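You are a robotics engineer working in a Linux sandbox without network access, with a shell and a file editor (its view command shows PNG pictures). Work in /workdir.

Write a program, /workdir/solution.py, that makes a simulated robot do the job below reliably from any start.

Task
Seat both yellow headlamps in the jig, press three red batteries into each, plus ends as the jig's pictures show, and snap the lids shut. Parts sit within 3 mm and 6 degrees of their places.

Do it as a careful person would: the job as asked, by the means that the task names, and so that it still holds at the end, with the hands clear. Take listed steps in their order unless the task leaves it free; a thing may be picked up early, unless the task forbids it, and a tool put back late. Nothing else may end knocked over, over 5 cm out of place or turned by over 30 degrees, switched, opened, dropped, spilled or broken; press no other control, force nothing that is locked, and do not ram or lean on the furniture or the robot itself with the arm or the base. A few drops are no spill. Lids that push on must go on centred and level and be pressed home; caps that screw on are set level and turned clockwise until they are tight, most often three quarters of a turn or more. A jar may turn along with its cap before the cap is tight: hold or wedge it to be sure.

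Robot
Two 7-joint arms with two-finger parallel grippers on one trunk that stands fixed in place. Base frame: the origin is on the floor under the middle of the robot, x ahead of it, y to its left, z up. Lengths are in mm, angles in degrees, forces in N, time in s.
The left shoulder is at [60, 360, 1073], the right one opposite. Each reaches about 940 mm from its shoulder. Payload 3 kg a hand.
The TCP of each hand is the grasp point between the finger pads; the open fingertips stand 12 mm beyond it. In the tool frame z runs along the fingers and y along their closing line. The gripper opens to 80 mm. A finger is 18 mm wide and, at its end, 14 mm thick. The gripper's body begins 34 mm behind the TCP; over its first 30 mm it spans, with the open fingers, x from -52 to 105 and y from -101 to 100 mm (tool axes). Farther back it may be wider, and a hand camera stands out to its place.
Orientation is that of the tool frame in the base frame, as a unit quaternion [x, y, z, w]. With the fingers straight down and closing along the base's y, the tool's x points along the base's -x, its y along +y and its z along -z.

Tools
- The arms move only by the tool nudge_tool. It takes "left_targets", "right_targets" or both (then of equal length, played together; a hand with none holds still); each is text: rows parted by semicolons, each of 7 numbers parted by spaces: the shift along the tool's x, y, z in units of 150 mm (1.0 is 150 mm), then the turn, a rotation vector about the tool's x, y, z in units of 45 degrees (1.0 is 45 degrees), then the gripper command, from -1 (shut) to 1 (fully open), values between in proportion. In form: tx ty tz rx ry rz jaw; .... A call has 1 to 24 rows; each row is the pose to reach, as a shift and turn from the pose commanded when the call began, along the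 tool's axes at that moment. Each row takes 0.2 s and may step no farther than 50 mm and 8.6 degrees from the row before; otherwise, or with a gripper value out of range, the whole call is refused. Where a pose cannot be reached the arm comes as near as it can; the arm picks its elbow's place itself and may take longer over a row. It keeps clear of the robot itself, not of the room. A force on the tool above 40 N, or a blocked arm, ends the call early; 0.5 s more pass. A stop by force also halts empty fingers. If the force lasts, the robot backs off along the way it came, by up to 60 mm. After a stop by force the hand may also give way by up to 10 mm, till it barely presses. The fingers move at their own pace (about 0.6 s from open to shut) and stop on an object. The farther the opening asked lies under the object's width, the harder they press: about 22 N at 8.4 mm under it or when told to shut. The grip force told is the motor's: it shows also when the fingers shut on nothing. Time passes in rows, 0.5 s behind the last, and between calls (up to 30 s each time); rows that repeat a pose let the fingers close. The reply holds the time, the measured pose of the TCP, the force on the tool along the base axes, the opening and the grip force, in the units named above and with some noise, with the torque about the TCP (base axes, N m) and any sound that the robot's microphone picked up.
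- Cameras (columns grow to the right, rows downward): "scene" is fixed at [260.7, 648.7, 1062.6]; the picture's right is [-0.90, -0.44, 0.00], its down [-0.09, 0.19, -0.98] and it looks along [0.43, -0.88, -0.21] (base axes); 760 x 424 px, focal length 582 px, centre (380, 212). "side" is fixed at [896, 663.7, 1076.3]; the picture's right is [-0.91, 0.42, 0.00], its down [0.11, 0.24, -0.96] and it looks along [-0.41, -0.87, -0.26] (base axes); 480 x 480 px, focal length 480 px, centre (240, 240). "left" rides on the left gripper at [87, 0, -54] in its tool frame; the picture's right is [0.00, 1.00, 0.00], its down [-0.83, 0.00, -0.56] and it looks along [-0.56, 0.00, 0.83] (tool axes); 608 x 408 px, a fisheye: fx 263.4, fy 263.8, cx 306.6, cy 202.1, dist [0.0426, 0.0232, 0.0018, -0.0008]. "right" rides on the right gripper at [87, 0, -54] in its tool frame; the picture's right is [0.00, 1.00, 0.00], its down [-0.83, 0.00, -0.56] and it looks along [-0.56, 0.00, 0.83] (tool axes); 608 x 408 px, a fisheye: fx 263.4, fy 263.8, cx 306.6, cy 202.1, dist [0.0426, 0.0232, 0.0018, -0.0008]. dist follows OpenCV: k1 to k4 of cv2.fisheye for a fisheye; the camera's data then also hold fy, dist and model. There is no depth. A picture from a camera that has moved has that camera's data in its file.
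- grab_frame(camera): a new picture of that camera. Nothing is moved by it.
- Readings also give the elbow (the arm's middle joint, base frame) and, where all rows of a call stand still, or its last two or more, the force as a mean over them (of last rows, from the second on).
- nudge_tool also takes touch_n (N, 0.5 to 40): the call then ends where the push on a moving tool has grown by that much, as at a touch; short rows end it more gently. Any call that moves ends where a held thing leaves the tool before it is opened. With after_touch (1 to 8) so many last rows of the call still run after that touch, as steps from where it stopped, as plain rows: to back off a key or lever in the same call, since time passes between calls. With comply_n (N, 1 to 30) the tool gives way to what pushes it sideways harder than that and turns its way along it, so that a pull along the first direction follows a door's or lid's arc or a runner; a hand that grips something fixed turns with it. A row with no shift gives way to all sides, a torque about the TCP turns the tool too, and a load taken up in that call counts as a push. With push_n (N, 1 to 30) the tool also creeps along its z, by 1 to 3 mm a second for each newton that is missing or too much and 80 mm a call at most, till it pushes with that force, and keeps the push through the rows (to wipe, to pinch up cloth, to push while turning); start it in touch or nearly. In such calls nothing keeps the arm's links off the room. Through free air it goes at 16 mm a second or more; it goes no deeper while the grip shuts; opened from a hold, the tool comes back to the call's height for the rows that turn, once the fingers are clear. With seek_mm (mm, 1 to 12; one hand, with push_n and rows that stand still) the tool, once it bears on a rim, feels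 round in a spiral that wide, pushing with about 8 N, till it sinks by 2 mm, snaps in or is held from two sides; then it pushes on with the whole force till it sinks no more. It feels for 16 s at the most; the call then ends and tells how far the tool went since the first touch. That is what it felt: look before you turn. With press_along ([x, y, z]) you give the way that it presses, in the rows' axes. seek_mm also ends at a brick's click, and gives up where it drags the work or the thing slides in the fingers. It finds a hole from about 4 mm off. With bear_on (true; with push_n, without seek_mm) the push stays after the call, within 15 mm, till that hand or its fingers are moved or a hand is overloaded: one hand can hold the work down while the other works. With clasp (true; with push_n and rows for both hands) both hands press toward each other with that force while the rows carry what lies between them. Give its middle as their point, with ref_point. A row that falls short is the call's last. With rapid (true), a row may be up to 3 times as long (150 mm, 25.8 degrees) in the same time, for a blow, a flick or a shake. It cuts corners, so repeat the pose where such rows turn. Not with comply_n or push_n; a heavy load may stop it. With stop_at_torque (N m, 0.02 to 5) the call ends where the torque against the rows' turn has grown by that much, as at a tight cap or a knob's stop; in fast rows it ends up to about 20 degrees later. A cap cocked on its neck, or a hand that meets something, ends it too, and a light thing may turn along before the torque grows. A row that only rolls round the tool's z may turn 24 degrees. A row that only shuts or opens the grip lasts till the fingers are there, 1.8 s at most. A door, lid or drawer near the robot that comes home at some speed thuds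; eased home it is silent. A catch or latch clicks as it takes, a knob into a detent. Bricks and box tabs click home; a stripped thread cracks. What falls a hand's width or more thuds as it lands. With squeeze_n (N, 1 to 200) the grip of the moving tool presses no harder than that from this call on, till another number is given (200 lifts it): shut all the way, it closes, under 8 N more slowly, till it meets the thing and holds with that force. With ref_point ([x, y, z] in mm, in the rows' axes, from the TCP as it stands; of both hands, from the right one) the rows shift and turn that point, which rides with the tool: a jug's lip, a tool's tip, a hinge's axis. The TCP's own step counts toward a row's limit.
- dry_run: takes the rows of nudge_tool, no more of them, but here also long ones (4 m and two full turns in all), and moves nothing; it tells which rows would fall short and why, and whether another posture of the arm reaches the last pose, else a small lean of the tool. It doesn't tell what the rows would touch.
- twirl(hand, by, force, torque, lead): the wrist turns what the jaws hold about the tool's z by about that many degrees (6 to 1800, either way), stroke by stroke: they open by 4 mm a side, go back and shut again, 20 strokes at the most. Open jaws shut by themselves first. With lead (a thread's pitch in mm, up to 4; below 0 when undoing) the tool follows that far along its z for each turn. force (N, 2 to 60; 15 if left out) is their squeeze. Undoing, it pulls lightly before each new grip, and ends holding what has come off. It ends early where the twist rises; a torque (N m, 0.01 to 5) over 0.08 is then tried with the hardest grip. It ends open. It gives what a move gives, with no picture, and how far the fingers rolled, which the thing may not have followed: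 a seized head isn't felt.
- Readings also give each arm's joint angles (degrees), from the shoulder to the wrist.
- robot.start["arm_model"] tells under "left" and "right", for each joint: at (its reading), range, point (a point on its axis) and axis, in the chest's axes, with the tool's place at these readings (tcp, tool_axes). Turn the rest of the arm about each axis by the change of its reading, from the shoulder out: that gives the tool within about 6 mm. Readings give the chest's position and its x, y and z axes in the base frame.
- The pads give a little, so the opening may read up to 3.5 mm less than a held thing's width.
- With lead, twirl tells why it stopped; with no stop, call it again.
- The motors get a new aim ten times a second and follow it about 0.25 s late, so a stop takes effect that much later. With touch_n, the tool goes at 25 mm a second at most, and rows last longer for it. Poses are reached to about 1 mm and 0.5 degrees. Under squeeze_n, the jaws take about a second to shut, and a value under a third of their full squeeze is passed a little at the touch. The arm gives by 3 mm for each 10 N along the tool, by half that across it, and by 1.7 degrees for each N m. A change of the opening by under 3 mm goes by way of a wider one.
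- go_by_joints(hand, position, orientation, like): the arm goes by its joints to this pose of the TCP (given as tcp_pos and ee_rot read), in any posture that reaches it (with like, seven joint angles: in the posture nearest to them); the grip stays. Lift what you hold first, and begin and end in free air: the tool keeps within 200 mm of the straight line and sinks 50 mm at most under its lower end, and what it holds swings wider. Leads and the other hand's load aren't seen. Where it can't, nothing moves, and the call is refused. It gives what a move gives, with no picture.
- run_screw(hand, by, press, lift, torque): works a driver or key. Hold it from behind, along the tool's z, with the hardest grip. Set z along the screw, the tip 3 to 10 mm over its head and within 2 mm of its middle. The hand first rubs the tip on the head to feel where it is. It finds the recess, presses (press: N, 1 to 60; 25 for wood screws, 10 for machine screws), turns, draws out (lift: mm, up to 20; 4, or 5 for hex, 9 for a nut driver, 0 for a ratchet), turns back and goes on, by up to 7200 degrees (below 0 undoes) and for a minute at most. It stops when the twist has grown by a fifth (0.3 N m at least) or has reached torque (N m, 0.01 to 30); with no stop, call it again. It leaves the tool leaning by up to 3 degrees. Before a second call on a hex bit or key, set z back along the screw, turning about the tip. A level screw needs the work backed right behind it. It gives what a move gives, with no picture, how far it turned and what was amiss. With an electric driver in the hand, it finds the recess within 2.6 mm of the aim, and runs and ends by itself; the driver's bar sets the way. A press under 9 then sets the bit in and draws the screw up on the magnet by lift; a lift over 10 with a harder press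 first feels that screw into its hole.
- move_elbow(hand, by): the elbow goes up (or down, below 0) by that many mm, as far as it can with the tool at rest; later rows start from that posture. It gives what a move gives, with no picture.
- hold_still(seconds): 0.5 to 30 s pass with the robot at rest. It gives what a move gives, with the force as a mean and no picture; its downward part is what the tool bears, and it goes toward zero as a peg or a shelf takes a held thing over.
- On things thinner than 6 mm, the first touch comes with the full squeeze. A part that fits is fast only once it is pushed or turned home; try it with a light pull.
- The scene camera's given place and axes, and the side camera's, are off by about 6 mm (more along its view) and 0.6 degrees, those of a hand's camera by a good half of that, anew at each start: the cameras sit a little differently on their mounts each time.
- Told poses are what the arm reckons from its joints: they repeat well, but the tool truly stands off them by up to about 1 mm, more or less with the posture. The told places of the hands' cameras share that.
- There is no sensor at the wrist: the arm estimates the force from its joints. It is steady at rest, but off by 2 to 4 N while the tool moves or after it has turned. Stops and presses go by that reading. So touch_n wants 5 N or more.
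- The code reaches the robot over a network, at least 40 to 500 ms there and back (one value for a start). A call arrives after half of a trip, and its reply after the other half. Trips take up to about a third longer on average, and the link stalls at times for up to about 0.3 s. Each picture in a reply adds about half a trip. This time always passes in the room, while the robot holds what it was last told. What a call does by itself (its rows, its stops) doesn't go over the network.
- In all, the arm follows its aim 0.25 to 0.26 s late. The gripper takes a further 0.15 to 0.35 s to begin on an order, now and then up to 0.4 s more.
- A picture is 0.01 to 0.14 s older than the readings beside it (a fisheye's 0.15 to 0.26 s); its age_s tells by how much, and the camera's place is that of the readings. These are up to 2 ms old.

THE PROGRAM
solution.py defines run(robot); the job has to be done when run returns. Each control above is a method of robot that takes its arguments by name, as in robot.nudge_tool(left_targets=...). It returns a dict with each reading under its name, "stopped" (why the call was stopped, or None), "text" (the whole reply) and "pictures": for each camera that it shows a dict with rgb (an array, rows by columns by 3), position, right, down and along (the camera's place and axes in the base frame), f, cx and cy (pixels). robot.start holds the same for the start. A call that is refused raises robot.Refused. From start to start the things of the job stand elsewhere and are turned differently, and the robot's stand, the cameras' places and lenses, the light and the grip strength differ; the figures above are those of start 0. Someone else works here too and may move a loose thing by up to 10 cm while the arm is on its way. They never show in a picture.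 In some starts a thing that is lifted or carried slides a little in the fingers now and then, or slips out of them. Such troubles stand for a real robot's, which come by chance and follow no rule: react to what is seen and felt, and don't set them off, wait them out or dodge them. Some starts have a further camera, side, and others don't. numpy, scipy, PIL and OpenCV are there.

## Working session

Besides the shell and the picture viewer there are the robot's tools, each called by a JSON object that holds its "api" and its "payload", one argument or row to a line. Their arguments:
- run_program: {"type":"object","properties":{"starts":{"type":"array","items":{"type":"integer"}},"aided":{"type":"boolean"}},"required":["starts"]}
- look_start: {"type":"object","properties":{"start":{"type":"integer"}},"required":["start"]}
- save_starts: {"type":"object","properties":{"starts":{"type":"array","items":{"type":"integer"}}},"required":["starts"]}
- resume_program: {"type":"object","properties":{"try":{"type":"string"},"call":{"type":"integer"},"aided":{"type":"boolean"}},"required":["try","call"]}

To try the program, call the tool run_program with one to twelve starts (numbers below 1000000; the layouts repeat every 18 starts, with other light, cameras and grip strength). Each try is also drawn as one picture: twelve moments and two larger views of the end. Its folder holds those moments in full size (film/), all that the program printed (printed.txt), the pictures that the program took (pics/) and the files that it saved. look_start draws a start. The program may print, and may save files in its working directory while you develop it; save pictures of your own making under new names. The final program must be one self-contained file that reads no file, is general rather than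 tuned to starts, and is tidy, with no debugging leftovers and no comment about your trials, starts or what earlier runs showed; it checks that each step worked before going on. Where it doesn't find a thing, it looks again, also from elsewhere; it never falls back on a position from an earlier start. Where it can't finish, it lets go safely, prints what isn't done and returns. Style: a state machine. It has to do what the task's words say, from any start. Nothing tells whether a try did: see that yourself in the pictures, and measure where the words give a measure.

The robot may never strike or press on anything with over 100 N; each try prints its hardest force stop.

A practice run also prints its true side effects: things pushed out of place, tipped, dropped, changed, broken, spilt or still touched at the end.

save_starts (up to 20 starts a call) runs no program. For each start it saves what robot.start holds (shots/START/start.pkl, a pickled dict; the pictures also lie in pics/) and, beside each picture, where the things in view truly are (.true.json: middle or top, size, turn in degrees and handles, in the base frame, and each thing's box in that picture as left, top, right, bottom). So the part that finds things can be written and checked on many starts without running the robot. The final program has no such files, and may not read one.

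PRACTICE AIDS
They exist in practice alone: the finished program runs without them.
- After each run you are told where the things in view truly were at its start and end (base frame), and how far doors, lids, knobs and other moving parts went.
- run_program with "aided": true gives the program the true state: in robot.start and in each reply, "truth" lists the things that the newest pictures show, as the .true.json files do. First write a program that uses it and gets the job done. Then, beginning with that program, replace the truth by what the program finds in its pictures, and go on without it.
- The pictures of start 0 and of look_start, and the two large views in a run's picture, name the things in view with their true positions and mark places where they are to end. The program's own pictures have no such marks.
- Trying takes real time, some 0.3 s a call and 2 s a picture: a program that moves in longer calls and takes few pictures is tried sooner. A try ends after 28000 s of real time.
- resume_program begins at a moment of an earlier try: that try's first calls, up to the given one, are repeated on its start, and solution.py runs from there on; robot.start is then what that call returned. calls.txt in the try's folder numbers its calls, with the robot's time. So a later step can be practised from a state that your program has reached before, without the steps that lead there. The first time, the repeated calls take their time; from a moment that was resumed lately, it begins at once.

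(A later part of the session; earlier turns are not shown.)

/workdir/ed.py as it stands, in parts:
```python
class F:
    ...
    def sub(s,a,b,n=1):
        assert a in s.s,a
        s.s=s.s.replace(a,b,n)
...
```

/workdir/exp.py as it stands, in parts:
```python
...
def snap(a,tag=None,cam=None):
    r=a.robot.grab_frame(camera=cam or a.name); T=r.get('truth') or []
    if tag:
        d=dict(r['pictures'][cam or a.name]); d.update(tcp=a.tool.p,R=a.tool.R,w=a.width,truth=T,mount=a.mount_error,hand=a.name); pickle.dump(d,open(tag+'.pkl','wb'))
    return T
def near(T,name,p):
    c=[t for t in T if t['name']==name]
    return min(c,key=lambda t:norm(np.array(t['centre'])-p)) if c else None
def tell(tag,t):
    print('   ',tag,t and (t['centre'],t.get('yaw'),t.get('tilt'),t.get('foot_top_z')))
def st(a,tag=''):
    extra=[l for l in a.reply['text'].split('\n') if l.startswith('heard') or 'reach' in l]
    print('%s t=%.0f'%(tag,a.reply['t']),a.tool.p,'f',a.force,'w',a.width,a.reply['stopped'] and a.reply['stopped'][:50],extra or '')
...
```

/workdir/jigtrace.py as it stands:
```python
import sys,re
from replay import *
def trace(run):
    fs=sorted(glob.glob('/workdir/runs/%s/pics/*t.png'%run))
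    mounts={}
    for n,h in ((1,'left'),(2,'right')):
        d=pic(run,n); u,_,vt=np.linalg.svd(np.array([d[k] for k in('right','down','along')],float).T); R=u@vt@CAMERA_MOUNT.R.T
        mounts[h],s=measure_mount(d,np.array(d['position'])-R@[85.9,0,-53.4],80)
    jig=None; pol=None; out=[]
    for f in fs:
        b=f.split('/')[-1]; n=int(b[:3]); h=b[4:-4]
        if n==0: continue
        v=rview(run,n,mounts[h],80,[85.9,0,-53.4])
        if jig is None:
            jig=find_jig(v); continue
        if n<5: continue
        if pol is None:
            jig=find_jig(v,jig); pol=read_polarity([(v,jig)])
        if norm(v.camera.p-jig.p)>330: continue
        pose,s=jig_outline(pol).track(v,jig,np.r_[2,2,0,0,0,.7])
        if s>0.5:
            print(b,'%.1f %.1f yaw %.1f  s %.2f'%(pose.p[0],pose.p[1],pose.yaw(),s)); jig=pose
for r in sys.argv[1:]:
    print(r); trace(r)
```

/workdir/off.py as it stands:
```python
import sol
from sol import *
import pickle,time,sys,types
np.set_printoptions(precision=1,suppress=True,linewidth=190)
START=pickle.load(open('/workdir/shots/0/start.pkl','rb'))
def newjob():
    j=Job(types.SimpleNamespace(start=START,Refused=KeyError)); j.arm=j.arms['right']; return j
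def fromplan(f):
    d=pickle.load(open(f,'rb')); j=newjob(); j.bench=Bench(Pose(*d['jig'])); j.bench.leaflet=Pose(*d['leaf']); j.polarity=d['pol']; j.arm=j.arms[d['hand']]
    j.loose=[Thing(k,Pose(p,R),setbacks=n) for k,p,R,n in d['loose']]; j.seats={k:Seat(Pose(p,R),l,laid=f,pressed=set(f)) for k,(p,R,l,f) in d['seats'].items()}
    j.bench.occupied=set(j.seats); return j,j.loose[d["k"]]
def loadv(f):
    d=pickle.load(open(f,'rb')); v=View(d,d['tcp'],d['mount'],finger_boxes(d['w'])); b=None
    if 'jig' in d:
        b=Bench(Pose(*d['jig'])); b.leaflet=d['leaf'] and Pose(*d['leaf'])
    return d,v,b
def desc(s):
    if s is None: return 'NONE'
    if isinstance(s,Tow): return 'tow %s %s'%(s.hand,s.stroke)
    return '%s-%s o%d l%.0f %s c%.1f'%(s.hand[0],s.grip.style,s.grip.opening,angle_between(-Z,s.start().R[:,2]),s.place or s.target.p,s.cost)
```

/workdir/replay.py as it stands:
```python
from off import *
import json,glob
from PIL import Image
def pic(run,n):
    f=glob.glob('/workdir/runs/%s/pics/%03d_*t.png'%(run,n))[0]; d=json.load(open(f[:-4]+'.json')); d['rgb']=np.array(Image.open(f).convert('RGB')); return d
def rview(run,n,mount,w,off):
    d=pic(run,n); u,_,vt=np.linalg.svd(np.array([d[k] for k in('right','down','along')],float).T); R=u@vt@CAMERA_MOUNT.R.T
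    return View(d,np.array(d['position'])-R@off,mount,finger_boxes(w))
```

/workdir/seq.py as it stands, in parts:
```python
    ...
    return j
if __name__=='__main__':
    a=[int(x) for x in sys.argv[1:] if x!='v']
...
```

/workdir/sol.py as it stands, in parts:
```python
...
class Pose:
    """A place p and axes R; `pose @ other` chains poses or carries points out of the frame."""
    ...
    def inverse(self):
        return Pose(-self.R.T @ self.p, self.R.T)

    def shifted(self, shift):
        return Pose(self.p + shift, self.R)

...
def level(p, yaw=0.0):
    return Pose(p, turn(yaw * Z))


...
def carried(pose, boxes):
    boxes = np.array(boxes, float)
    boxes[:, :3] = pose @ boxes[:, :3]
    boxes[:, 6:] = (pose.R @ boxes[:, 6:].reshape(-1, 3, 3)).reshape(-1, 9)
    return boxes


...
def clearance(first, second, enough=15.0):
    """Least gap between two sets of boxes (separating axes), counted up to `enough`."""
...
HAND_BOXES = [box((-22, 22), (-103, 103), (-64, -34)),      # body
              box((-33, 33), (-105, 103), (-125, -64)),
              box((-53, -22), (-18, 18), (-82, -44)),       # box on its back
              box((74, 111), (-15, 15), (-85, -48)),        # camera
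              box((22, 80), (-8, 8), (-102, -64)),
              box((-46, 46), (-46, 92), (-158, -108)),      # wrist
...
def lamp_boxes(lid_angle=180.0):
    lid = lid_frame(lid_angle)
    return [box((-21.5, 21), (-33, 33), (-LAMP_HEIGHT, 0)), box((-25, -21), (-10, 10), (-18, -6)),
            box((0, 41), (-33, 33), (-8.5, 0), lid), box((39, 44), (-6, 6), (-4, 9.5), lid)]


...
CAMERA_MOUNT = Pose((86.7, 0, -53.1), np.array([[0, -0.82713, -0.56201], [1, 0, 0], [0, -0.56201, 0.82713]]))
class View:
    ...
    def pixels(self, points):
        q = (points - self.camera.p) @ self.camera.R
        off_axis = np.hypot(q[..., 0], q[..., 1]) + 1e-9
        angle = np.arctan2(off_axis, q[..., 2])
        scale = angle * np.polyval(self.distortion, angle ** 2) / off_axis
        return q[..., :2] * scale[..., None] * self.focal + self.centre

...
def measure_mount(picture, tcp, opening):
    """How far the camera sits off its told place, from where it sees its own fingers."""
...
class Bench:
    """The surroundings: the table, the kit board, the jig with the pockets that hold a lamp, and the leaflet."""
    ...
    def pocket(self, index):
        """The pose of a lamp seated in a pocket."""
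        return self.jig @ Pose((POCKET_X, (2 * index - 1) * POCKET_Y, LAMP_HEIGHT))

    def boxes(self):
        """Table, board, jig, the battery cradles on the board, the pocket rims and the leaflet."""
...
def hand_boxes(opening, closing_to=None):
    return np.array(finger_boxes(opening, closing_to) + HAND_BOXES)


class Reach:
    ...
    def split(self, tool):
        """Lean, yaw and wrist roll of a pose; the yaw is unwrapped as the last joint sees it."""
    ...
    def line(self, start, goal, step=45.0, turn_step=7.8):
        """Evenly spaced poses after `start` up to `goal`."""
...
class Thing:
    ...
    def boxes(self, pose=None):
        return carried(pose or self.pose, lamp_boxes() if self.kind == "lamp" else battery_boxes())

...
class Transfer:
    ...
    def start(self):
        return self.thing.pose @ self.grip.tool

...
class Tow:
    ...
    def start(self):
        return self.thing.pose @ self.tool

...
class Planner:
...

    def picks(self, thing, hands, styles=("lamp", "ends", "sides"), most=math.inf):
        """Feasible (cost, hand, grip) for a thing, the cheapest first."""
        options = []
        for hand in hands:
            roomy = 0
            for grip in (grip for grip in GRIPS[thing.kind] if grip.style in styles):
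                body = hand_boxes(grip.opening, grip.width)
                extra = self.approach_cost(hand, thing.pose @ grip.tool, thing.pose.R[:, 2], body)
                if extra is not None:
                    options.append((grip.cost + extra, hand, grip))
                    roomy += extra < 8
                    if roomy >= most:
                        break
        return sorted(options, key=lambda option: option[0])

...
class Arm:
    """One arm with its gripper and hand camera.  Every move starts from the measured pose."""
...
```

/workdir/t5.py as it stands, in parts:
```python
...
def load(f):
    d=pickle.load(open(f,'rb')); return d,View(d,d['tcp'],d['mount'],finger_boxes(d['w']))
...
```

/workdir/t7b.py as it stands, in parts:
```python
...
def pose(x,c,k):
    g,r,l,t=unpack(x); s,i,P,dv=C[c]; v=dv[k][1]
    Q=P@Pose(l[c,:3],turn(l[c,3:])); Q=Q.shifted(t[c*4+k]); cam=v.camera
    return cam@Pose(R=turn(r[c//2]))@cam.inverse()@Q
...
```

```bash
cd /workdir && cat > /tmp/pz.py <<'E'
import sys; sys.path.insert(0,'/workdir')
from replay import *
def toolof(run,n):
    d=pic(run,n); u,_,vt=np.linalg.svd(np.array([d[k] for k in('right','down','along')],float).T); R=u@vt@CAMERA_MOUNT.R.T
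    return Pose(np.array(d['position'])-R@[85.9,0,-53.4],R)
b=Bench(level((717.5,20,767)))
lamps=np.vstack([carried(b.pocket(k),lamp_boxes()) for k in (0,1)])
for run,ns in (('030_start17009',(126,129,131,139,143,151,158)),('030_start13008',(244,250,256,263))):
    for n in ns:
        t=toolof(run,n); print(run,n,t.p,'z',t.R[:,2]*100,'x',t.R[:,0]*100)
        for dz in (0,-32,-35):
            print('    ',dz,[round(clearance(carried(t.shifted(dz*Z),[h]),lamps,60),1) for h in HAND_BOXES], round(clearance(carried(t.shifted(dz*Z),hand_boxes(20)),b.boxes(),60),1))
E
python /tmp/pz.py; ls runs/030_start13008/film runs/030_start17009/film
```

```text
030_start17009 126 [787.9 -28.4 880.8] z [  -0.4   -0.4 -100. ] x [-100.    -0.3    0.4]
     0 [60, 60, 60, 60, 60, 60, 60] 60
     -32 [60, 60, 60, 60, 60, 60, 60] 60
     -35 [60, 60, 60, 60, 60, 60, 60] 60
030_start17009 129 [ 812.  -200.2  846.8] z [   0.4   -0.  -100. ] x [ 49.4 -86.9   0.2]
     0 [60, 60, 60, 60, 60, 60, 60] 60
     -32 [60, 60, 60, 60, 60, 60, 60] 40.3
     -35 [60, 60, 60, 60, 60, 60, 60] 37.3
030_start17009 131 [ 847.  -253.8  795.4] z [ 10.4  17.9 -97.8] x [-48.7 -84.9 -20.7]
     0 [60, 60, 60, 60, 60, 60, 60] 30.8
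     -32 [60, 60, 60, 60, 60, 60, 60] -1.2
     -35 [60, 60, 60, 60, 60, 60, 60] -4.2
030_start17009 139 [ 805.2 -213.8  848.5] z [  -0.5    0.2 -100. ] x [ 49.7 -86.8  -0.4]
     0 [60, 60, 60, 60, 60, 60, 60] 60
     -32 [60, 60, 60, 60, 60, 60, 60] 42.1
     -35 [60, 60, 60, 60, 60, 60, 60] 39.1
030_start17009 143 [ 828.2 -263.6  785. ] z [   0.4   -0.6 -100. ] x [-13.7  99.1  -0.7]
     0 [60, 60, 60, 60, 60, 60, 60] 22.0
     -32 [60, 60, 60, 60, 60, 60, 60] 0.9
     -35 [60, 60, 60, 60, 60, 60, 60] -2.1
030_start17009 151 [ 691.8 -162.9  795.6] z [  -0.1   -0.3 -100. ] x [  -0.3 -100.     0.3]
     0 [60, 60, 60, 60, 60, 60, 60] 21.2
     -32 [60, 60, 46.8, 60, 60, 60, 60] 0.6
     -35 [60, 60, 46.8, 60, 60, 60, 60] -2.4
030_start17009 158 [ 744.3 -169.1  859.6] z [   0.5    0.5 -100. ] x [-100.     0.1   -0.5]
     0 [60, 60, 60, 60, 60, 60, 60] 60
     -32 [60, 60, 60, 60, 60, 60, 60] 52.9
     -35 [60, 60, 60, 60, 60, 60, 60] 49.9
030_start13008 244 [ 561.7 -174.3  847. ] z [  -0.1    0.1 -100. ] x [ 88.8 -46.   -0.1]
     0 [60, 60, 60, 60, 60, 60, 60] 60
     -32 [60, 60, 60, 60, 60, 60, 60] 52.0
     -35 [60, 60, 60, 60, 60, 60, 60] 49.0
030_start13008 250 [ 595.1 -185.9  782.5] z [  -3.     0.8 -100. ] x [ 97.3 -23.   -3.1]
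     0 [60, 60, 60, 60, 60, 60, 60] 19.3
     -32 [60, 60, 60, 60, 60, 60, 60] -1.8
     -35 [60, 60, 60, 60, 60, 60, 60] -4.8
030_start13008 256 [ 693.3 -165.3  797.3] z [  0.   25.7 -96.7] x [ -0.1 -96.7 -25.7]
     0 [60, 60, 60, 60, 60, 60, 60] 21.6
     -32 [60, 60, 60, 60, 60, 60, 60] 0.4
     -35 [60, 60, 60, 60, 60, 60, 60] -2.6
030_start13008 263 [ 640.4 -167.5  858.8] z [   0.3    0.1 -100. ] x [100.   -0.9   0.3]
     0 [60, 60, 60, 60, 60, 60, 60] 60
     -32 [60, 60, 60, 60, 60, 60, 60] 52.7
     -35 [60, 60, 60, 60, 60, 60, 60] 49.7
runs/030_start13008/film:
00_0s.png
01_36s.png
02_65s.png
03_92s.png
04_118s.png
05_149s.png
06_198s.png
07_247s.png
08_308s.png
09_386s.png
10_504s.png
11_614s.png

runs/030_start17009/film:
00_0s.png
01_34s.png
02_59s.png
03_97s.png
04_124s.png
05_159s.png
06_202s.png
07_255s.png
08_319s.png
09_417s.png
10_521s.png
11_614s.png
```

```bash
cd /workdir && sed -n 1,140p src/b_vision.py; grep -n "class Bench" -A75 src/b_vision.py
```

```text
# ---------------------------------------------------------------------------- vision

LIGHT, BLUE, RED, YELLOW = range(4)
CHANNELS = np.array([[1 / 3, 1 / 3, 1 / 3], [0, 0, 1], [1, -2, 1], [-0.3, 1.3, -1]], np.float32)
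CAMERA_MOUNT = Pose((86.7, 0, -53.1), np.array([[0, -0.82713, -0.56201], [1, 0, 0], [0, -0.56201, 0.82713]]))


class View:
    """A hand camera's picture as linear colour channels, with the camera's pose and a mask."""

    def __init__(self, picture, tcp, mount_error, blinds):
        u, _, vt = np.linalg.svd(np.array([picture[k] for k in ("right", "down", "along")], float).T)
        self.tool = Pose(tcp, u @ vt @ CAMERA_MOUNT.R.T)
        self.camera = self.tool @ CAMERA_MOUNT.shifted(mount_error)
        self.focal = np.array([picture["f"], picture["fy"]])
        self.centre = np.array([picture["cx"], picture["cy"]])
        self.distortion = np.r_[picture["dist"][::-1], 1.0]
        rgb = cv2.GaussianBlur(picture["rgb"].astype(np.float32), (0, 0), 0.7)
        rows, columns = np.indices(rgb.shape[:2])
        radius = np.hypot(columns - self.centre[0], rows - self.centre[1])
        self.mask = ((radius < 1.1 * self.focal[0]) & (rows < self.centre[1] + 0.55 * self.focal[1])).astype(np.uint8)
        self.mask[:2] = 0
        self.layers = rgb @ CHANNELS.T / np.percentile(rgb.mean(2)[self.mask > 0], 75)
        self.mask = self.masked(carried(self.tool, blinds)) if len(blinds) else self.mask

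    def pixels(self, points):
        q = (points - self.camera.p) @ self.camera.R
        off_axis = np.hypot(q[..., 0], q[..., 1]) + 1e-9
        angle = np.arctan2(off_axis, q[..., 2])
        scale = angle * np.polyval(self.distortion, angle ** 2) / off_axis
        return q[..., :2] * scale[..., None] * self.focal + self.centre

    def rays(self, pixels):
        q = (pixels - self.centre) / self.focal
        radius = angle = np.linalg.norm(q, axis=-1, keepdims=True)
        for _ in range(8):
            angle = radius / np.polyval(self.distortion, angle ** 2)
        return np.concatenate([unit(q) * np.sin(angle), np.cos(angle)], axis=-1) @ self.camera.R.T

    def masked(self, boxes):
        """The mask without what these boxes cover."""
        mask = self.mask.copy()
        for row in boxes:
            hull = cv2.convexHull(np.rint(self.pixels(box_points(row))).astype(np.int32))
            cv2.fillConvexPoly(mask, hull, 0)
            cv2.polylines(mask, [hull], True, 0, 3)
        return mask

    def without(self, boxes):
        view = object.__new__(View)
        view.__dict__.update(self.__dict__, mask=self.masked(boxes))
        return view

    def sample(self, pixels):
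        """All channels at a table of pixels, and whether each pixel can be seen."""
        where = pixels.astype(np.float32)
        return (cv2.remap(self.layers, where, None, cv2.INTER_LINEAR, borderMode=cv2.BORDER_REPLICATE),
                cv2.remap(self.mask, where, None, cv2.INTER_NEAREST) > 0)

    def shows(self, point):
        around = point + np.array([[8 * X, -8 * X, 8 * Y, -8 * Y]])
        return self.sample(self.pixels(around))[1].all()

    def patch(self, frame, xs, ys):
        """The same on a grid in the xy plane of a frame."""
        grid = np.stack(np.meshgrid(xs, ys, [0.0], indexing="ij"), axis=-1)[:, :, 0]
        return self.sample(self.pixels(frame @ grid))


def edge(a, b, rise, channel, count):
    """Points from a to b on an edge across which a channel grows in the direction `rise`."""
    a, b = np.array(a, float), np.array(b, float)
    return [np.r_[a + (b - a) * (k + 0.5) / count, rise, unit(b - a), channel] for k in range(count)]


def long_edge(x, rise, channel):
    """An edge along a lamp's length."""
    return edge((x, -24, -0.3), (x, 24, -0.3), rise * X, channel, 10)


def end_edges(middle, y, channel):
    """The edges at both ends of a lamp or of its lid, rising outward."""
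    return [row for side in (-1, 1)
            for row in edge((middle - 12, side * y, 0), (middle + 12, side * y, 0), side * Y, channel, 7)]


class Outline:
    """An edge model.  That of a round thing turns about its x to face the camera."""

    def __init__(self, rows, round_thing=False):
        rows = np.array(rows)
        self.points, self.rises, self.tangents = rows[:, :3], rows[:, 3:6], rows[:, 6:9]
        self.channels, self.round_thing = rows[:, 9].astype(int), round_thing

    def place(self, view, p, R, offsets=0.0):
        """Pixels of the points plus offsets, for one pose or a batch."""
        if self.round_thing:
            across = unit(np.cross(view.camera.p - p, R[..., 0]))
            R = np.stack([R[..., 0], across, np.cross(R[..., 0], across)], axis=-1)
        return view.pixels((self.points + offsets) @ np.swapaxes(R, -1, -2) + p[..., None, :])

    def contrast(self, views, p, R, span):
        """For a batch of poses, the share of the edges that rise as they should within +-span."""
        total, index = 0.0, np.arange(len(self.points))
        for view in views:
            (high, seen_high), (low, seen_low) = (view.sample(self.place(view, p, R, side * span * self.rises))
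                                                  for side in (1, -1))
            rise = (high - low)[:, index, self.channels]
            total = total + (np.tanh(rise / 0.3) * seen_high * seen_low).mean(1)
        return total / len(views)

    def search(self, views, starts, spread, spans, count=300):
        """The best pose near the starts, by resampling round the leaders in ever finer steps."""
        random = np.random.default_rng(0)
        p, R = np.array([s.p for s in starts]), np.array([s.R for s in starts])
        for step, span in enumerate(spans):
            leaders = np.argsort(-self.contrast(views, p, R, span))[:max(3, 24 - 4 * step)]
            parents = leaders[np.arange(count) % len(leaders)]
            noise = random.normal(size=(count, 6)) * spread * 0.72 ** step
            noise[:len(leaders)] = 0
            p, R = p[parents] + np.einsum("nij,nj->ni", R[parents], noise[:, :3]), R[parents] @ turn(noise[:, 3:])
        scores = self.contrast(views, p, R, spans[-1])
        return Pose(p[scores.argmax()], R[scores.argmax()]), scores.max()

    def scan(self, view, p, R, radius):
        """Slide each of a batch of poses over the picture by up to `radius` mm: the best places and their scores."""
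        pixels = self.place(view, p, R)
        along, up = (self.place(view, p, R, 0.1 * way) - pixels for way in (self.tangents, self.rises))
        normals = along[..., ::-1] * (1, -1)
        normals *= np.sign((normals * up).sum(-1, keepdims=True))
        bins = np.rint(np.arctan2(normals[..., 1], normals[..., 0]) * 8 / np.pi).astype(int) % 16
        distances = np.linalg.norm(p - view.camera.p, axis=1, keepdims=True)
        reach = int(radius * view.focal[0] / distances.mean())
        corner = np.floor(pixels.min((0, 1))) - reach
        pixels = np.rint(pixels - corner - reach).astype(int)
        columns, rows = map(np.arange, pixels.max((0, 1)) + 2 * reach + 1)
        values, seen = view.sample(np.stack(np.meshgrid(columns, rows), axis=-1) + corner)
        down, right = np.gradient(values, axis=(0, 1))
310:class Bench:
311-    """The surroundings: the table, the kit board, the jig with the pockets that hold a lamp, and the leaflet."""
312-
313-    def __init__(self, jig):
314-        self.jig, self.leaflet, self.occupied = jig, None, set()
315-        self.table = jig.shifted(-JIG_HEIGHT * Z)
316-
317-    def over_lamp(self, point):
318-        """Whether a point lies over a seated lamp or its open lid."""
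319-        return any(np.all(np.abs((self.pocket(index).inverse() @ point)[:2] - (HINGE_X, 0)) < (41, 33))
320-                   for index in self.occupied)
321-
322-    def floor(self, point):
323-        """The height of the surface under a point."""
324-        if self.over_lamp(point):
325-            return self.jig.p[2] + LAMP_HEIGHT
326-        if np.all(np.abs((self.jig.inverse() @ point)[:2] - (-1.2, 0)) < (52, 100)):
327-            return self.jig.p[2]
328-        on_board = np.all(np.abs((self.table.inverse() @ point)[:2] - (7, -20)) < (105, 250))
329-        return self.table.p[2] + BOARD_HEIGHT * on_board
330-
331-    def under_lids(self, point, border=0.0):
332-        """Whether the open lids of seated lamps would hem in a point."""
333-        x, y, z = self.jig.inverse() @ point
334-        return (x > 30 - border or z > 0) and abs(y) < 150 + border
335-
336-    def holds(self, point):
337-        """Whether a point lies in the working area of the table."""
338-        x, y, _ = self.table.inverse() @ point
339-        return -200 < x < 330 and abs(y) < 560
340-
341-    def meet(self, origin, ray, lift):
342-        """Where a ray comes down to `lift` over the surface."""
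343-        for rise in (JIG_HEIGHT + LAMP_HEIGHT, JIG_HEIGHT, BOARD_HEIGHT, 0):
344-            height = self.table.p[2] + rise
345-            point = origin + ray * (height + lift - origin[2]) / min(ray[2], -1e-3)
346-            if self.floor(point) > height - 3:
347-                break
348-        return point
349-
350-    def printed_matter(self):
351-        """Boxes round the printed batteries, which must not be taken for real ones."""
352-        sheet = leaflet_sheet(self.leaflet)
353-        return ([box((-50, -14), (y - 20, y + 20), (0, 0), self.jig) for y in (-POCKET_Y, POCKET_Y)]
354-                + [box((0, 0), (y, y + 50), (z, z + 70), sheet)
355-                   for y in range(-200, 200, 50) for z in range(12, 290, 70)])
356-
357-    def pocket(self, index):
358-        """The pose of a lamp seated in a pocket."""
359-        return self.jig @ Pose((POCKET_X, (2 * index - 1) * POCKET_Y, LAMP_HEIGHT))
360-
361-    def boxes(self):
362-        """Table, board, jig, the battery cradles on the board, the pocket rims and the leaflet."""
363-        rows = [box((-230, 600), (-900, 900), (-40, 0), self.table),
364-                box((-98, 112), (-270, 230), (-5, BOARD_HEIGHT), self.table),
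365-                box((-53, 51), (-100, 100), (-20, 0), self.jig)]
366-        rows += [box((x - 9, x + 9), (y - 3, y + 3), (5, BOARD_HEIGHT + 11.5), self.table)
367-                 for x in (-53, 7.5, 67.5) for y in (-236, -206, -164, -134)]
368-        rows += [box((POCKET_X - 25, POCKET_X + 25), (y - 35, y + 35), (0, 5), self.jig) for y in (-POCKET_Y, POCKET_Y)]
369-        if self.leaflet:
370-            half = LEAFLET_WIDTH / 2
371-            rows += [box((0, 10), (-half, half), (-10, LEAFLET_LENGTH + 10), leaflet_sheet(self.leaflet)),
372-                     box((60, 200), (-half, half), (0, 120), self.leaflet)]
373-        return np.array(rows)
374-
375-
376-def plus_ahead(view, battery):
377-    """How much lighter the cap at a battery's +x is than the other, from -1 to 1; the plus cap is the white one."""
378-    axis = battery.R[:, 0]
379-    across = unit(np.cross(view.camera.p - battery.p, axis))
380-    front = Pose(battery.p, np.stack([axis, across, np.cross(axis, across)], axis=1))
381-    caps = np.array([16.5, 17.5, 18.5, 19.5])
382-    values, seen = view.patch(front @ Pose(4.8 * Z), np.r_[-caps, caps], np.arange(-2.5, 3))
383-    minus, plus = (np.median(values[end, :, LIGHT]) if seen[end].mean() > 0.5 else 0.4
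384-                   for end in (slice(0, 4), slice(4, 8)))
385-    return (plus - minus) / (plus + minus + 0.1)
```

```bash
cd /workdir && cat > ortho.py <<'E'
from replay import *
def mounts(run):
    m={}
    for n,h in ((1,'left'),(2,'right')):
        d=pic(run,n); u,_,vt=np.linalg.svd(np.array([d[k] for k in('right','down','along')],float).T); R=u@vt@CAMERA_MOUNT.R.T
        m[h],s=measure_mount(d,np.array(d['position'])-R@[85.9,0,-53.4],80)
    return m
def ortho(run,n,m,xr,yr,z=751,k=3):
    f=glob.glob('/workdir/runs/%s/pics/%03d_*t.png'%(run,n))[0]; h=f.split('_')[-1][:-4]
    v=rview(run,n,m[h],80,[85.9,0,-53.4]); xs=np.arange(xr[1],xr[0],-1/k); ys=np.arange(yr[1],yr[0],-1/k)
    g=np.stack(np.meshgrid(xs,ys,[z],indexing='ij'),-1)[:,:,0]
    im=cv2.remap(cv2.imread(f),v.pixels(g).astype(np.float32),None,cv2.INTER_CUBIC)
    for x in range(xr[0],xr[1],10):
        if x%10==0: cv2.line(im,(0,int((xr[1]-x)*k)),(im.shape[1] if x%50==0 else 8,int((xr[1]-x)*k)),(0,255,0),1)
    for y in range(yr[0],yr[1],10):
        cv2.line(im,(int((yr[1]-y)*k),0),(int((yr[1]-y)*k),im.shape[0] if y%50==0 else 8),(0,255,0),1)
    cv2.putText(im,'%s %d'%(run[4:],n),(10,25),0,.6,(0,0,255),2)
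    return im
if __name__=='__main__':
    r='030_start17009'; m=mounts(r)
    a=np.hstack([ortho(r,n,m,(720,860),(-290,-130)) for n in (129,139,158)])
    r='030_start13008'; m=mounts(r)
    b=np.hstack([ortho(r,n,m,(590,730),(-270,-110)) for n in (203,250,263)])
    cv2.imwrite('tmp/a.png',np.vstack([a,b]))
E
python ortho.py
```

```text
(no output)
```

View /workdir/tmp/a.png

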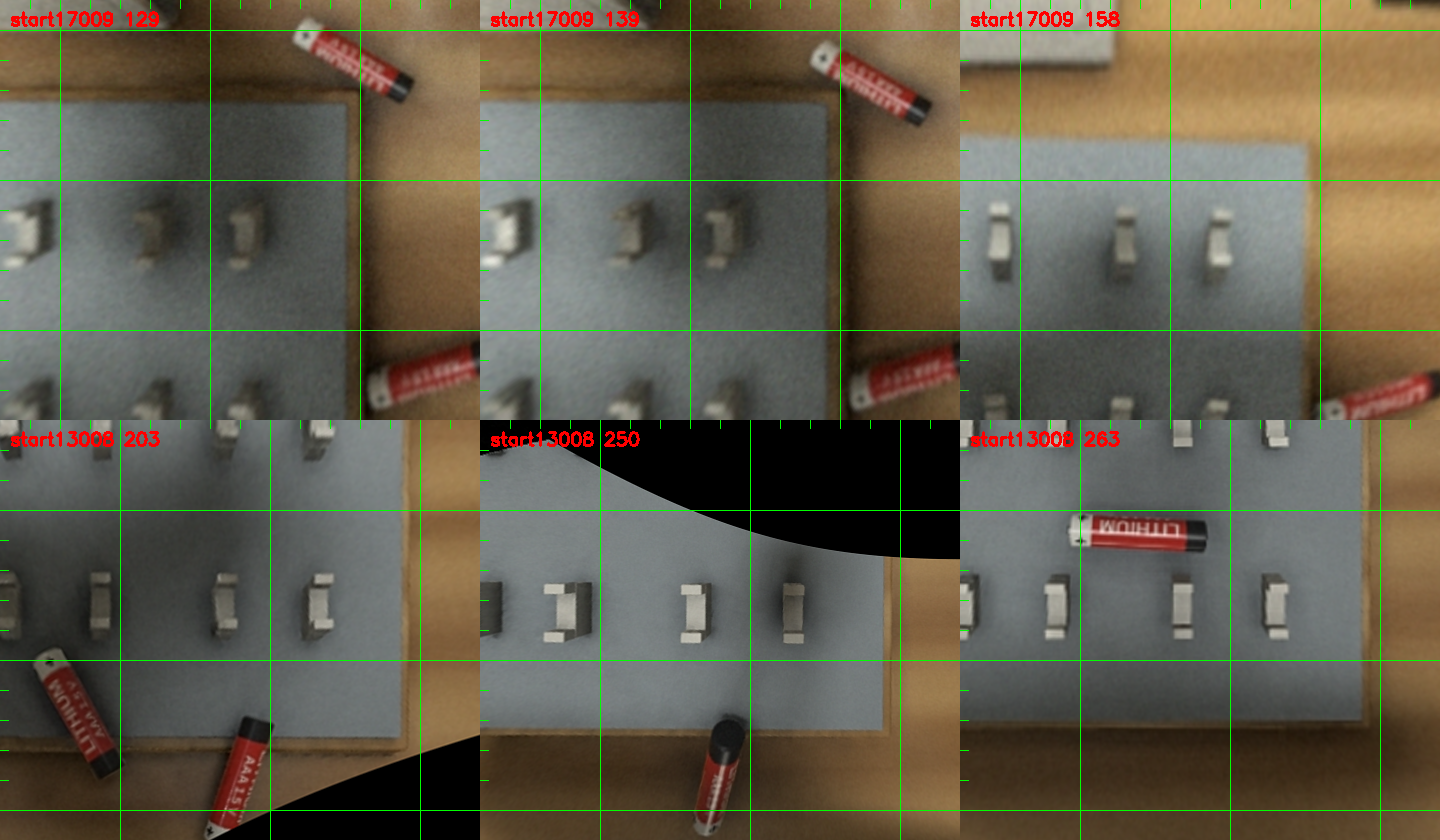

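```bash
cd /workdir && cat hook.py; cat build.py; cat ed.py; python - <<'E'
import json,glob
t=json.load(open(glob.glob('shots/0/*scene*.true.json')[0])) if glob.glob('shots/0/*scene*.true.json') else None
print(glob.glob('shots/0/*'),glob.glob('shots/0/pics/*'))
E
python jigtrace.py 027_start7021 | awk 'NR%3==0'
```

```text
# ---- dev hook
import sys; sys.path.insert(0,'/workdir')
import devhook
devhook.install(globals())
import sys,glob
parts=''.join(open(f).read() for f in sorted(glob.glob('/workdir/src/[a-e]_*.py')))
open('/workdir/sol.py','w').write(parts)
if len(sys.argv)>1:
    open('/workdir/solution.py','w').write(parts+(open(sys.argv[1]).read() if sys.argv[1]!='final' else ''))
class F:
    def __init__(s,n): s.p='/workdir/src/'+{'a':'a_geometry','b':'b_vision','c':'c_planning','d':'d_arm','e':'e_job'}[n]+'.py'; s.s=open(s.p).read()
    def __enter__(s): return s
    def __exit__(s,t,*a):
        if t is None: open(s.p,'w').write(s.s)
    def sub(s,a,b,n=1):
        assert a in s.s,a
        s.s=s.s.replace(a,b,n)
    def between(s,a,b,new):
        i=s.s.index(a); j=s.s.index(b,i); s.s=s.s[:i]+new+s.s[j:]
['shots/0/start.pkl', 'shots/0/pics'] ['shots/0/pics/000_scene.png', 'shots/0/pics/000_left.json', 'shots/0/pics/000_left.png', 'shots/0/pics/000_side.true.json', 'shots/0/pics/000_scene.json', 'shots/0/pics/000_scene.true.json', 'shots/0/pics/000_right.true.json', 'shots/0/pics/000_right.png', 'shots/0/pics/000_left.true.json', 'shots/0/pics/000_side.json', 'shots/0/pics/000_right.json', 'shots/0/pics/000_side.png']
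011_right.png 716.4 118.4 yaw -0.1  s 1.00
019_right.png 717.3 118.7 yaw -0.2  s 1.00
069_left.png 718.8 118.0 yaw 0.3  s 1.00
101_left.png 718.3 120.1 yaw 0.2  s 0.92
116_left.png 712.9 120.1 yaw 1.4  s 0.88
135_left.png 707.1 122.7 yaw 2.1  s 0.92
142_left.png 709.1 122.4 yaw 2.1  s 0.82
169_left.png 708.2 121.8 yaw 1.9  s 1.00
188_left.png 708.7 119.9 yaw 2.0  s 0.88
202_left.png 708.8 119.2 yaw 2.1  s 0.79
219_left.png 709.7 119.0 yaw 1.8  s 0.83
238_left.png 707.8 118.9 yaw 1.8  s 1.00
267_right.png 707.3 120.0 yaw 1.7  s 1.00
298_right.png 709.0 118.4 yaw 1.6  s 1.00
325_left.png 707.9 118.9 yaw 1.9  s 1.00
349_left.png 711.0 120.7 yaw 1.9  s 1.00
376_left.png 708.7 118.3 yaw 1.9  s 1.00
426_left.png 709.3 119.7 yaw 2.1  s 1.00
```

```bash
cd /workdir && python - <<'E'
from ortho import *
r='027_start7021'; m=mounts(r)
import json
print([ (t['name'],t.get('centre'),t.get('size')) for t in json.load(open('shots/0/pics/000_scene.true.json'))['things']] if isinstance(json.load(open('shots/0/pics/000_scene.true.json')),dict) else [(t['name'],t.get('centre'),t.get('size')) for t in json.load(open('shots/0/pics/000_scene.true.json'))])
ims=[ortho(r,n,m,(600,860),(-170,370),k=1.5) for n in (11,69,169,267,376,426)]
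cv2.imwrite('tmp/a.png',np.vstack([np.hstack(ims[k:k+2]) for k in (0,2,4)]))
E
```

```text
[('winter headlamp', [568.0, 119.0, 750.0], [66.0, 42.0, 21.0]), ('lithium battery', [723.0, -392.0, 745.0], [44.0, 10.0, 10.0]), ('lithium battery', [568.0, -316.0, 745.0], [44.0, 10.0, 10.0]), ('lithium battery', [814.0, -192.0, 756.0], [44.0, 10.0, 10.0]), ('winter headlamp', [783.0, 120.0, 761.0], [66.0, 42.0, 21.0]), ('lithium battery', [581.0, -92.0, 745.0], [44.0, 10.0, 10.0]), ('lithium battery', [871.0, -311.0, 745.0], [44.0, 10.0, 10.0]), ('lithium battery', [650.0, -260.0, 756.0], [44.0, 10.0, 10.0]), ('winter headlamp lid', [608.0, 113.0, 757.0], None), ('winter headlamp lid', [768.0, 158.0, 768.0], None), ('battery contact spring', [576.0, 95.0, 757.0], None), ('headlamp button', [546.0, 122.0, 749.0], None), ('lamp jig', [718.0, -80.0, 762.0], [200.0, 105.0, 22.0]), ('lamp kit board', [725.0, -100.0, 751.0], [500.0, 210.0, 22.0])]
```

View /workdir/tmp/a.png

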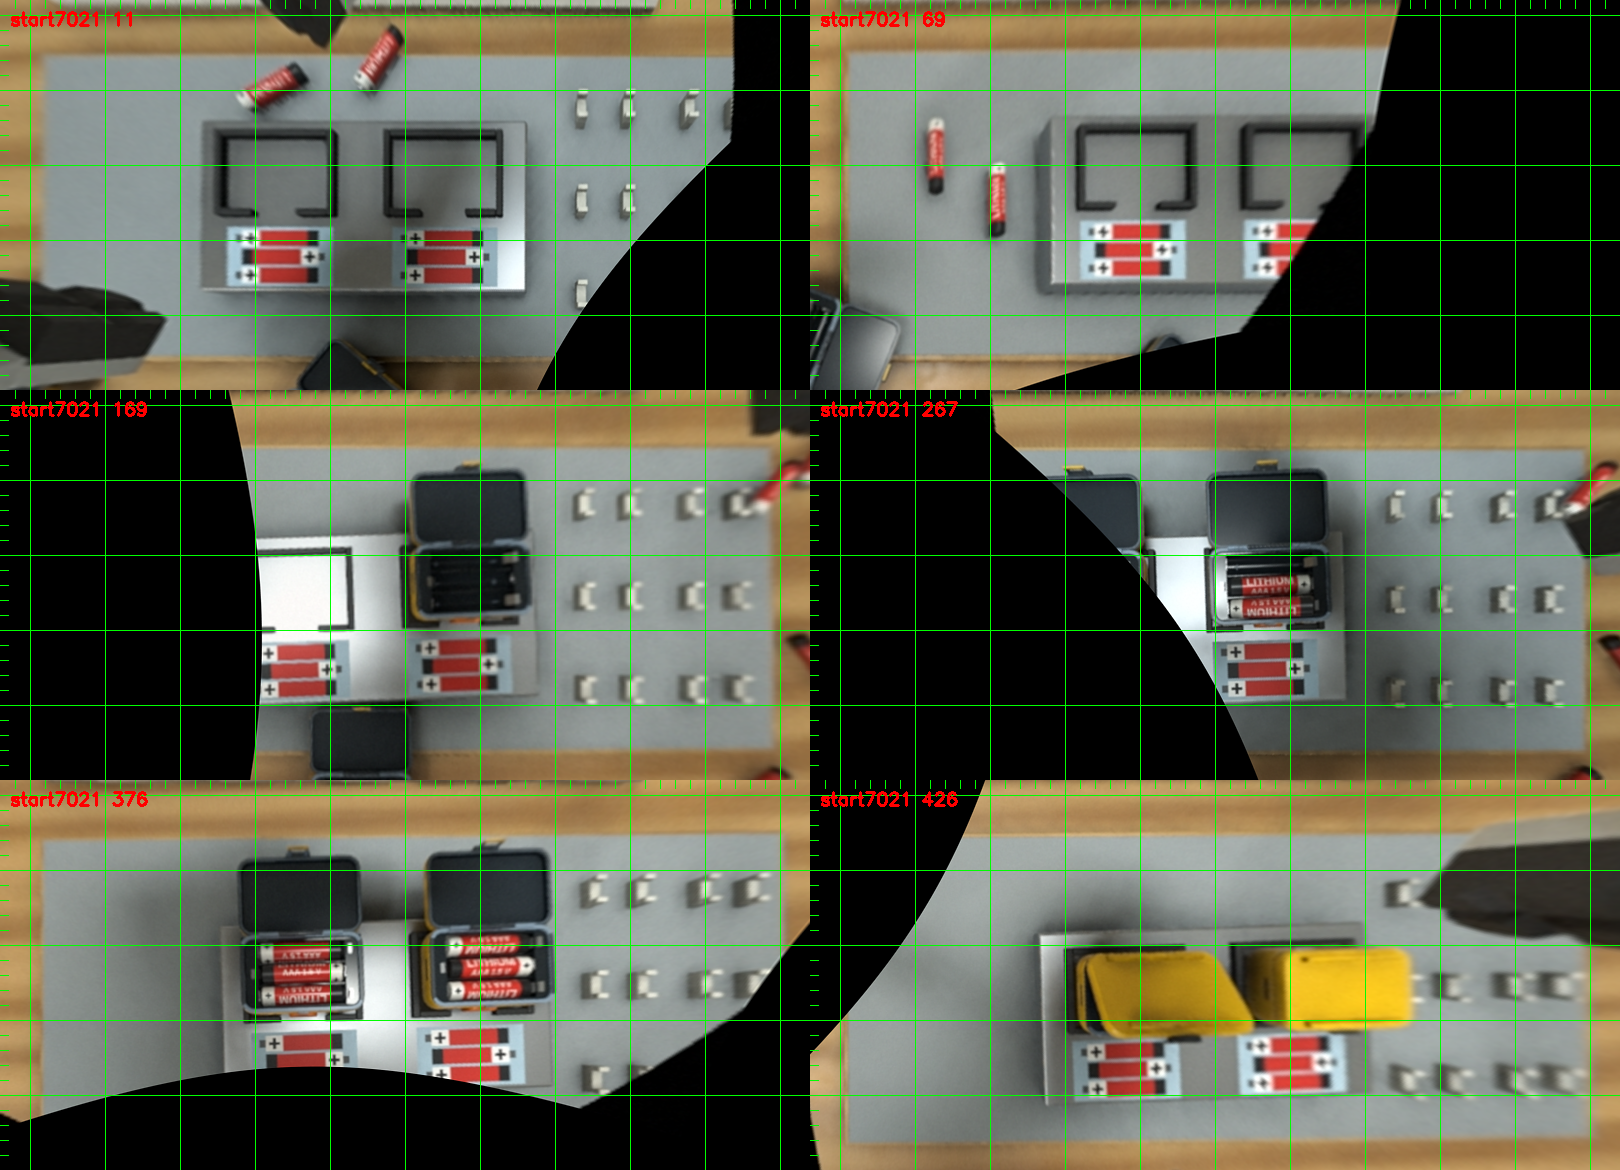

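```bash
cd /workdir && cat devhook.py; head -c 1500 exp.py; cat fault3.py
```

```text
import pickle,time,numpy as np
np.set_printoptions(precision=1,suppress=True,linewidth=200)
def install(G):
    Arm,Job,State,Outline=G['Arm'],G['Job'],G['State'],G['Outline']; norm=G['norm']; tv=G['turn_vector']
    log=open('log.txt','w'); ctx=dict(n=0,state='',job=None,truth=[],calls=0)
    def say(*a): print(*a,file=log,flush=True)
    def picture(self):
        r=self.robot.grab_frame(camera=self.name); ctx['n']+=1; ctx['calls']+=1; ctx['truth']=r.get('truth') or []
        d=dict(r['pictures'][self.name]); d.update(tcp=self.tool.p,R=self.tool.R,w=self.width,truth=ctx['truth'],mount=self.mount_error,hand=self.name,state=ctx['state'])
        j=ctx['job']
        for t in ctx['truth']:
            if t['name'] in('lithium battery','winter headlamp','lamp jig') and t['centre'][2]<(772 if j and j.bench else 999):
                c=np.array(t['centre']); old=ctx.setdefault(t['name'],[])
                if all(norm(c-o)>4 for o in old):
                    if ctx['n']>2 and not (j.step and getattr(j.step,'target',None) and norm(j.step.target.p-c)<15) and all(norm(x.pose.p[:2]-c[:2])>6 for x in j.loose): say('     MOVED',t['name'],c)
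                    old.append(c)
        if j and j.bench: d.update(jig=(j.bench.jig.p,j.bench.jig.R),leaf=j.bench.leaflet and (j.bench.leaflet.p,j.bench.leaflet.R),seats={k:(s.pose.p,s.pose.R,s.lid) for k,s in j.seats.items()})
        pickle.dump(d,open('v%03d.pkl'%ctx['n'],'wb')); say('     pic v%03d'%ctx['n'])
        return r['pictures'][self.name]
    Arm.picture=picture
    oread=Arm.read
    def read(self,reply):
        oread(self,reply)
        if ctx['job']:
            ctx['calls']+=1
            ex=[l for l in reply['text'].split('\n') if l.startswith('heard') or 'reach' in l]
            lean,yaw,_=self.reach.split(self.tool)
            say('     #%d t=%.0f %s'%(ctx['calls'],reply['t'],self.name[0]),self.tool.p,'yaw %.0f lean %.0f'%(yaw,norm(lean)),'f',self.force,'w',self.width,'e%.0f'%reply[self.name+'_elbow'][1],(reply['stopped'] or '')[:90],ex or '')
    Arm.read=read
    otrack=Outline.track
    def track(self,view,expected,spread):
        pose,sup=otrack(self,view,expected,spread); D=expected.inverse()@pose
        name=[k for k in('RIM','OPEN_LAMP','BATTERY') if G[k] is self] or ['JIG']
        say('     track',name[0],pose.p,'d',D.p,tv(D.R),'sup %.2f'%sup,tr({'RIM':'winter headlamp','OPEN_LAMP':'winter headlamp','BATTERY':'lithium battery','JIG':'lamp jig'}[name[0]],pose.p)); return pose,sup
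    Outline.track=track
    def tr(name,p):
        c=[t for t in ctx['truth'] if t['name']==name]
        if not c: return ''
        t=min(c,key=lambda t:norm(np.array(t['centre'])-p)); return 'TRUE %s y%s t%s'%(t['centre'],t.get('yaw'),t.get('tilt'))
    otri=G['triangulate']
    def tri(o,v,p):
        q,s=otri(o,v,p); say('     tri',p.p,'->',q.p,'yaw %.0f tilt %.0f'%(q.yaw(),G['angle_between'](q.R[:,2],G['Z'])),s.round(2)*100,tr('lithium battery' if o.round_thing else 'winter headlamp',q.p)); return q,s
    G['triangulate']=tri
    olid=G['lid_angle']
    def lid(v,l):
        a=olid(v,l); say('     lid',a,[(t['centre'],t['now']) for t in ctx['truth'] if t['name']=='winter headlamp lid']); return a
    G['lid_angle']=lid
    opa=G['plus_ahead']
    def pa(v,b):
        a=opa(v,b); say('     plus %.2f'%a); return a
    G['plus_ahead']=pa
    oplan=Job.plan
    def plan(self,th):
        pickle.dump(dict(jig=(self.bench.jig.p,self.bench.jig.R),leaf=(self.bench.leaflet.p,self.bench.leaflet.R),pol=self.polarity,hand=self.arm.name,k=self.loose.index(th),
            loose=[(t.kind,t.pose.p,t.pose.R,t.setbacks) for t in self.loose],seats={k:(s.pose.p,s.pose.R,s.lid,s.laid) for k,s in self.seats.items()}),open('plan%03d.pkl'%ctx['n'],'wb'))
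        t0=time.process_time(); s=oplan(self,th)
        if s is None: say('     plan NONE')
        elif isinstance(s,G['Tow']): say('     plan tow',s.hand,s.stroke,'%.1fs'%(time.process_time()-t0))
        else: say('     plan',s.hand,s.grip.style,'open %.0f'%s.grip.opening,s.place or s.target.p,'cost %.1f'%s.cost,'%.1fs'%(time.process_time()-t0))
        return s
    Job.plan=plan
    import sys,types,copy,os
    m=types.ModuleType('sol'); sys.modules['sol']=m
    for k in('Pose','Bench','Thing','Seat'): G[k].__module__='sol'; setattr(m,k,G[k])
    def save(j):
        d={k:v for k,v in j.__dict__.items() if k not in('robot','arms','arm','last_view','step','thing')}
        d['_arms']={n:(a.jaw,a.mount_error) for n,a in j.arms.items()}; d['_arm']=j.arm.name; d['_n']=ctx['n']
        pickle.dump(d,open('job%03d.pkl'%ctx['calls'],'wb'))
    if G.get('RESUME'):
        run_,call=G['RESUME']; oinit=Job.__init__
        def init(self,robot):
            st=run_.split('start')[1]; robot.start.setdefault('arm_model',pickle.load(open('/workdir/shots/%d/start.pkl'%(int(st)%18),'rb'))['arm_model']); oinit(self,robot)
        def locate(self):
            d=pickle.load(open('/workdir/runs/%s/job%03d.pkl'%(run_,call),'rb')); ctx['calls']=call; ctx['n']=d.pop('_n')
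            for n,(jaw,me) in d.pop('_arms').items(): self.arms[n].jaw,self.arms[n].mount_error=jaw,me
            self.arm=self.arms[d.pop('_arm')]; self.__dict__.update(d); return State.CHOOSE
        Job.__init__,Job.locate=init,locate
    G['say']=say
    def wrap(name):
        f=getattr(Job,name)
        def g(self):
            ctx['job']=self; ctx['state']=name
            if name=='choose': save(self)
            if name=='choose': say('choose@%d'%ctx['calls'],[(t.kind[0],*t.pose.p.round().astype(int).tolist(),t.setbacks) for t in self.loose])
            else: say(name, self.thing.pose.p if name=='look' else '')
            try: return f(self)
            except Exception as e:
                say('  !!',repr(e)); raise
        setattr(Job,name,g)
    for s in State: wrap(s.value)
# helpers for aided experiments
import sys,pickle,time
sys.path.insert(0,'/workdir')
from sol import *
np.set_printoptions(precision=1,suppress=True,linewidth=170)
def setup(robot):
    arms={}
    for n in('left','right'):
        a=arms[n]=Arm(robot,n)
        if 'pictures' in robot.start and n in robot.start['pictures'] and a.width>79:
            a.mount_error,_=measure_mount(robot.start['pictures'][n],a.tool.p,a.width)
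    return arms['left'],arms['right']
def snap(a,tag=None,cam=None):
    r=a.robot.grab_frame(camera=cam or a.name); T=r.get('truth') or []
    if tag:
        d=dict(r['pictures'][cam or a.name]); d.update(tcp=a.tool.p,R=a.tool.R,w=a.width,truth=T,mount=a.mount_error,hand=a.name); pickle.dump(d,open(tag+'.pkl','wb'))
    return T
def near(T,name,p):
    c=[t for t in T if t['name']==name]
    return min(c,key=lambda t:norm(np.array(t['centre'])-p)) if c else None
def tell(tag,t):
    print('   ',tag,t and (t['centre'],t.get('yaw'),t.get('tilt'),t.get('foot_top_z')))
def st(a,tag=''):
    extra=[l for l in a.reply['text'].split('\n') if l.startswith('heard') or 'reach' in l]
    print('%s t=%.0f'%(tag,a.reply['t']),a.tool.p,'f',a.force,'w',a.width,a.reply['stopped'] and a.reply['stopped'][:50],extra or '')
def bpose(t): return level(t['centre'],t['yaw'])
def lpose(t): return level(np.array(t['centre'])+[0,0,10.5],t['yaw']-90)
def go(a,goal,jaw=None,h=850):
    z=max(h,a.tool.p[2],goal.p[2])
    a.move([Pose(np.r_[a.tool.p[:2],z],a.tool.R),Pose(np.r_[goal.p

# ---- dev hook
import sys; sys.path.insert(0,'/workdir')
import devhook
_errs=[[(1.8,0),(0,2.8)],[(-1.8,0),(1.6,-2.2)],[(2.8,0),(0,-2.8)]]
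_seat,_choose,_locate=Job.seat_lamp,Job.choose,Job.locate
def _s(self):
    if not hasattr(self,'errs'): self.errs=list(_errs[int(abs(self.robot.start['left_tcp_pos'][0])*10)%3]); print('errs',self.errs)
    if len(self.errs)>1-len(self.seats):
        e=self.errs.pop(0); self.step.target=self.step.target.shifted(np.r_[e,0]); say('     ERR',e)
    return _seat(self)
def _c(self):
    return State.FINISH if len(self.seats)==2 else _choose(self)
Job.seat_lamp,Job.choose=_s,_c
devhook.install(globals())
```

```bash
cd /workdir && cp -r src src_v3 && python - <<'E'
from ed import *
with F('c') as f:
    f.sub('''                if extra is not None:
                    options.append((grip.cost + extra, hand, grip))''','''                if extra is not None and (grip.style != "sides" or self.swings_free(thing, grip)):
                    options.append((grip.cost + extra, hand, grip))''')
    f.sub('''    def picks(self, thing, hands''','''    def swings_free(self, thing, grip):
        """Whether a thing that is taken askew can swing into line without pushing against a neighbour."""
        squared = thing.pose @ grip.tool @ grip.held.inverse()
        before, after = (clearance(thing.boxes(pose.shifted(2 * Z)), self.tight, 0) for pose in (thing.pose, squared))
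        return after > before - 0.5

    def picks(self, thing, hands''')
E
python build.py && cat > solution.py <<'E'
import sys; sys.path.insert(0,'/workdir')
from exp import *
from ortho import mounts
def run(robot):
    robot.start.setdefault('arm_model',pickle.load(open('/workdir/shots/12/start.pkl','rb'))['arm_model'])
    a=Arm(robot,'right'); a.mount_error=mounts('030_start13008')['right']
    def show(tag):
        st(a,tag); T=snap(a,tag); T2=snap(a,tag+'s','scene')
        for nm in('lamp kit board','lithium battery'): tell(nm,near(T+T2,nm,np.array([610,-188,750])))
    show('a0')
    for k in range(3):
        r=robot.hold_still(seconds=0.5)
    print(a.tool.R, a.width)
E
sed -n 246,256p runs/030_start13008/calls.txt; (time python seq.py) 2>&1 | tail -22
```

```text
246 457.7 s nudge_tool
247 457.8 s grab_frame
248 460.2 s nudge_tool
249 460.3 s grab_frame
250 461.9 s nudge_tool
251 463.5 s nudge_tool
252 465.6 s nudge_tool
253 467.2 s nudge_tool
254 472.1 s nudge_tool
255 476.7 s nudge_tool
256 476.8 s grab_frame
0 [718. -80.] 19s steps 10 tows 0 [] 0
1 [718. 120.] 20s steps 11 tows 0 [] 0
2 [768. -30.] 16s steps 13 tows 2 [] 0
3 [718.  20.] 15s steps 8 tows 0 [] 0
4 [718.  20.] 18s steps 9 tows 0 [] 0
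5 [718.  20.] 21s steps 10 tows 1 [] 0
6 [717.  20.] 19s steps 10 tows 0 [] 0
7 [718. -80.] 17s steps 9 tows 0 [] 0
8 [718. -30.] 26s steps 10 tows 0 [] 0
9 [818.  70.] 18s steps 9 tows 0 [] 0
10 [717.  70.] 22s steps 10 tows 0 [] 0
11 [767. -30.] 19s steps 13 tows 0 [] 0
12 [718.  20.] 24s steps 13 tows 0 [] 0
13 [718.  70.] 25s steps 11 tows 0 [] 0
14 [768.  70.] 24s steps 9 tows 0 ['Not done: the right headlamp has only 2 of its 3 batteries and is open; the left headlamp is loaded but its lid is not shut', 'Setback in LOOK: no arm can get at the battery'] 32
15 [718. -80.] 20s steps 10 tows 1 [] 0
16 [718.  20.] 19s steps 10 tows 0 [] 0
17 [718.  20.] 23s steps 12 tows 1 [] 0

real	6m4.384s
user	6m4.424s
sys	0m0.068s
```

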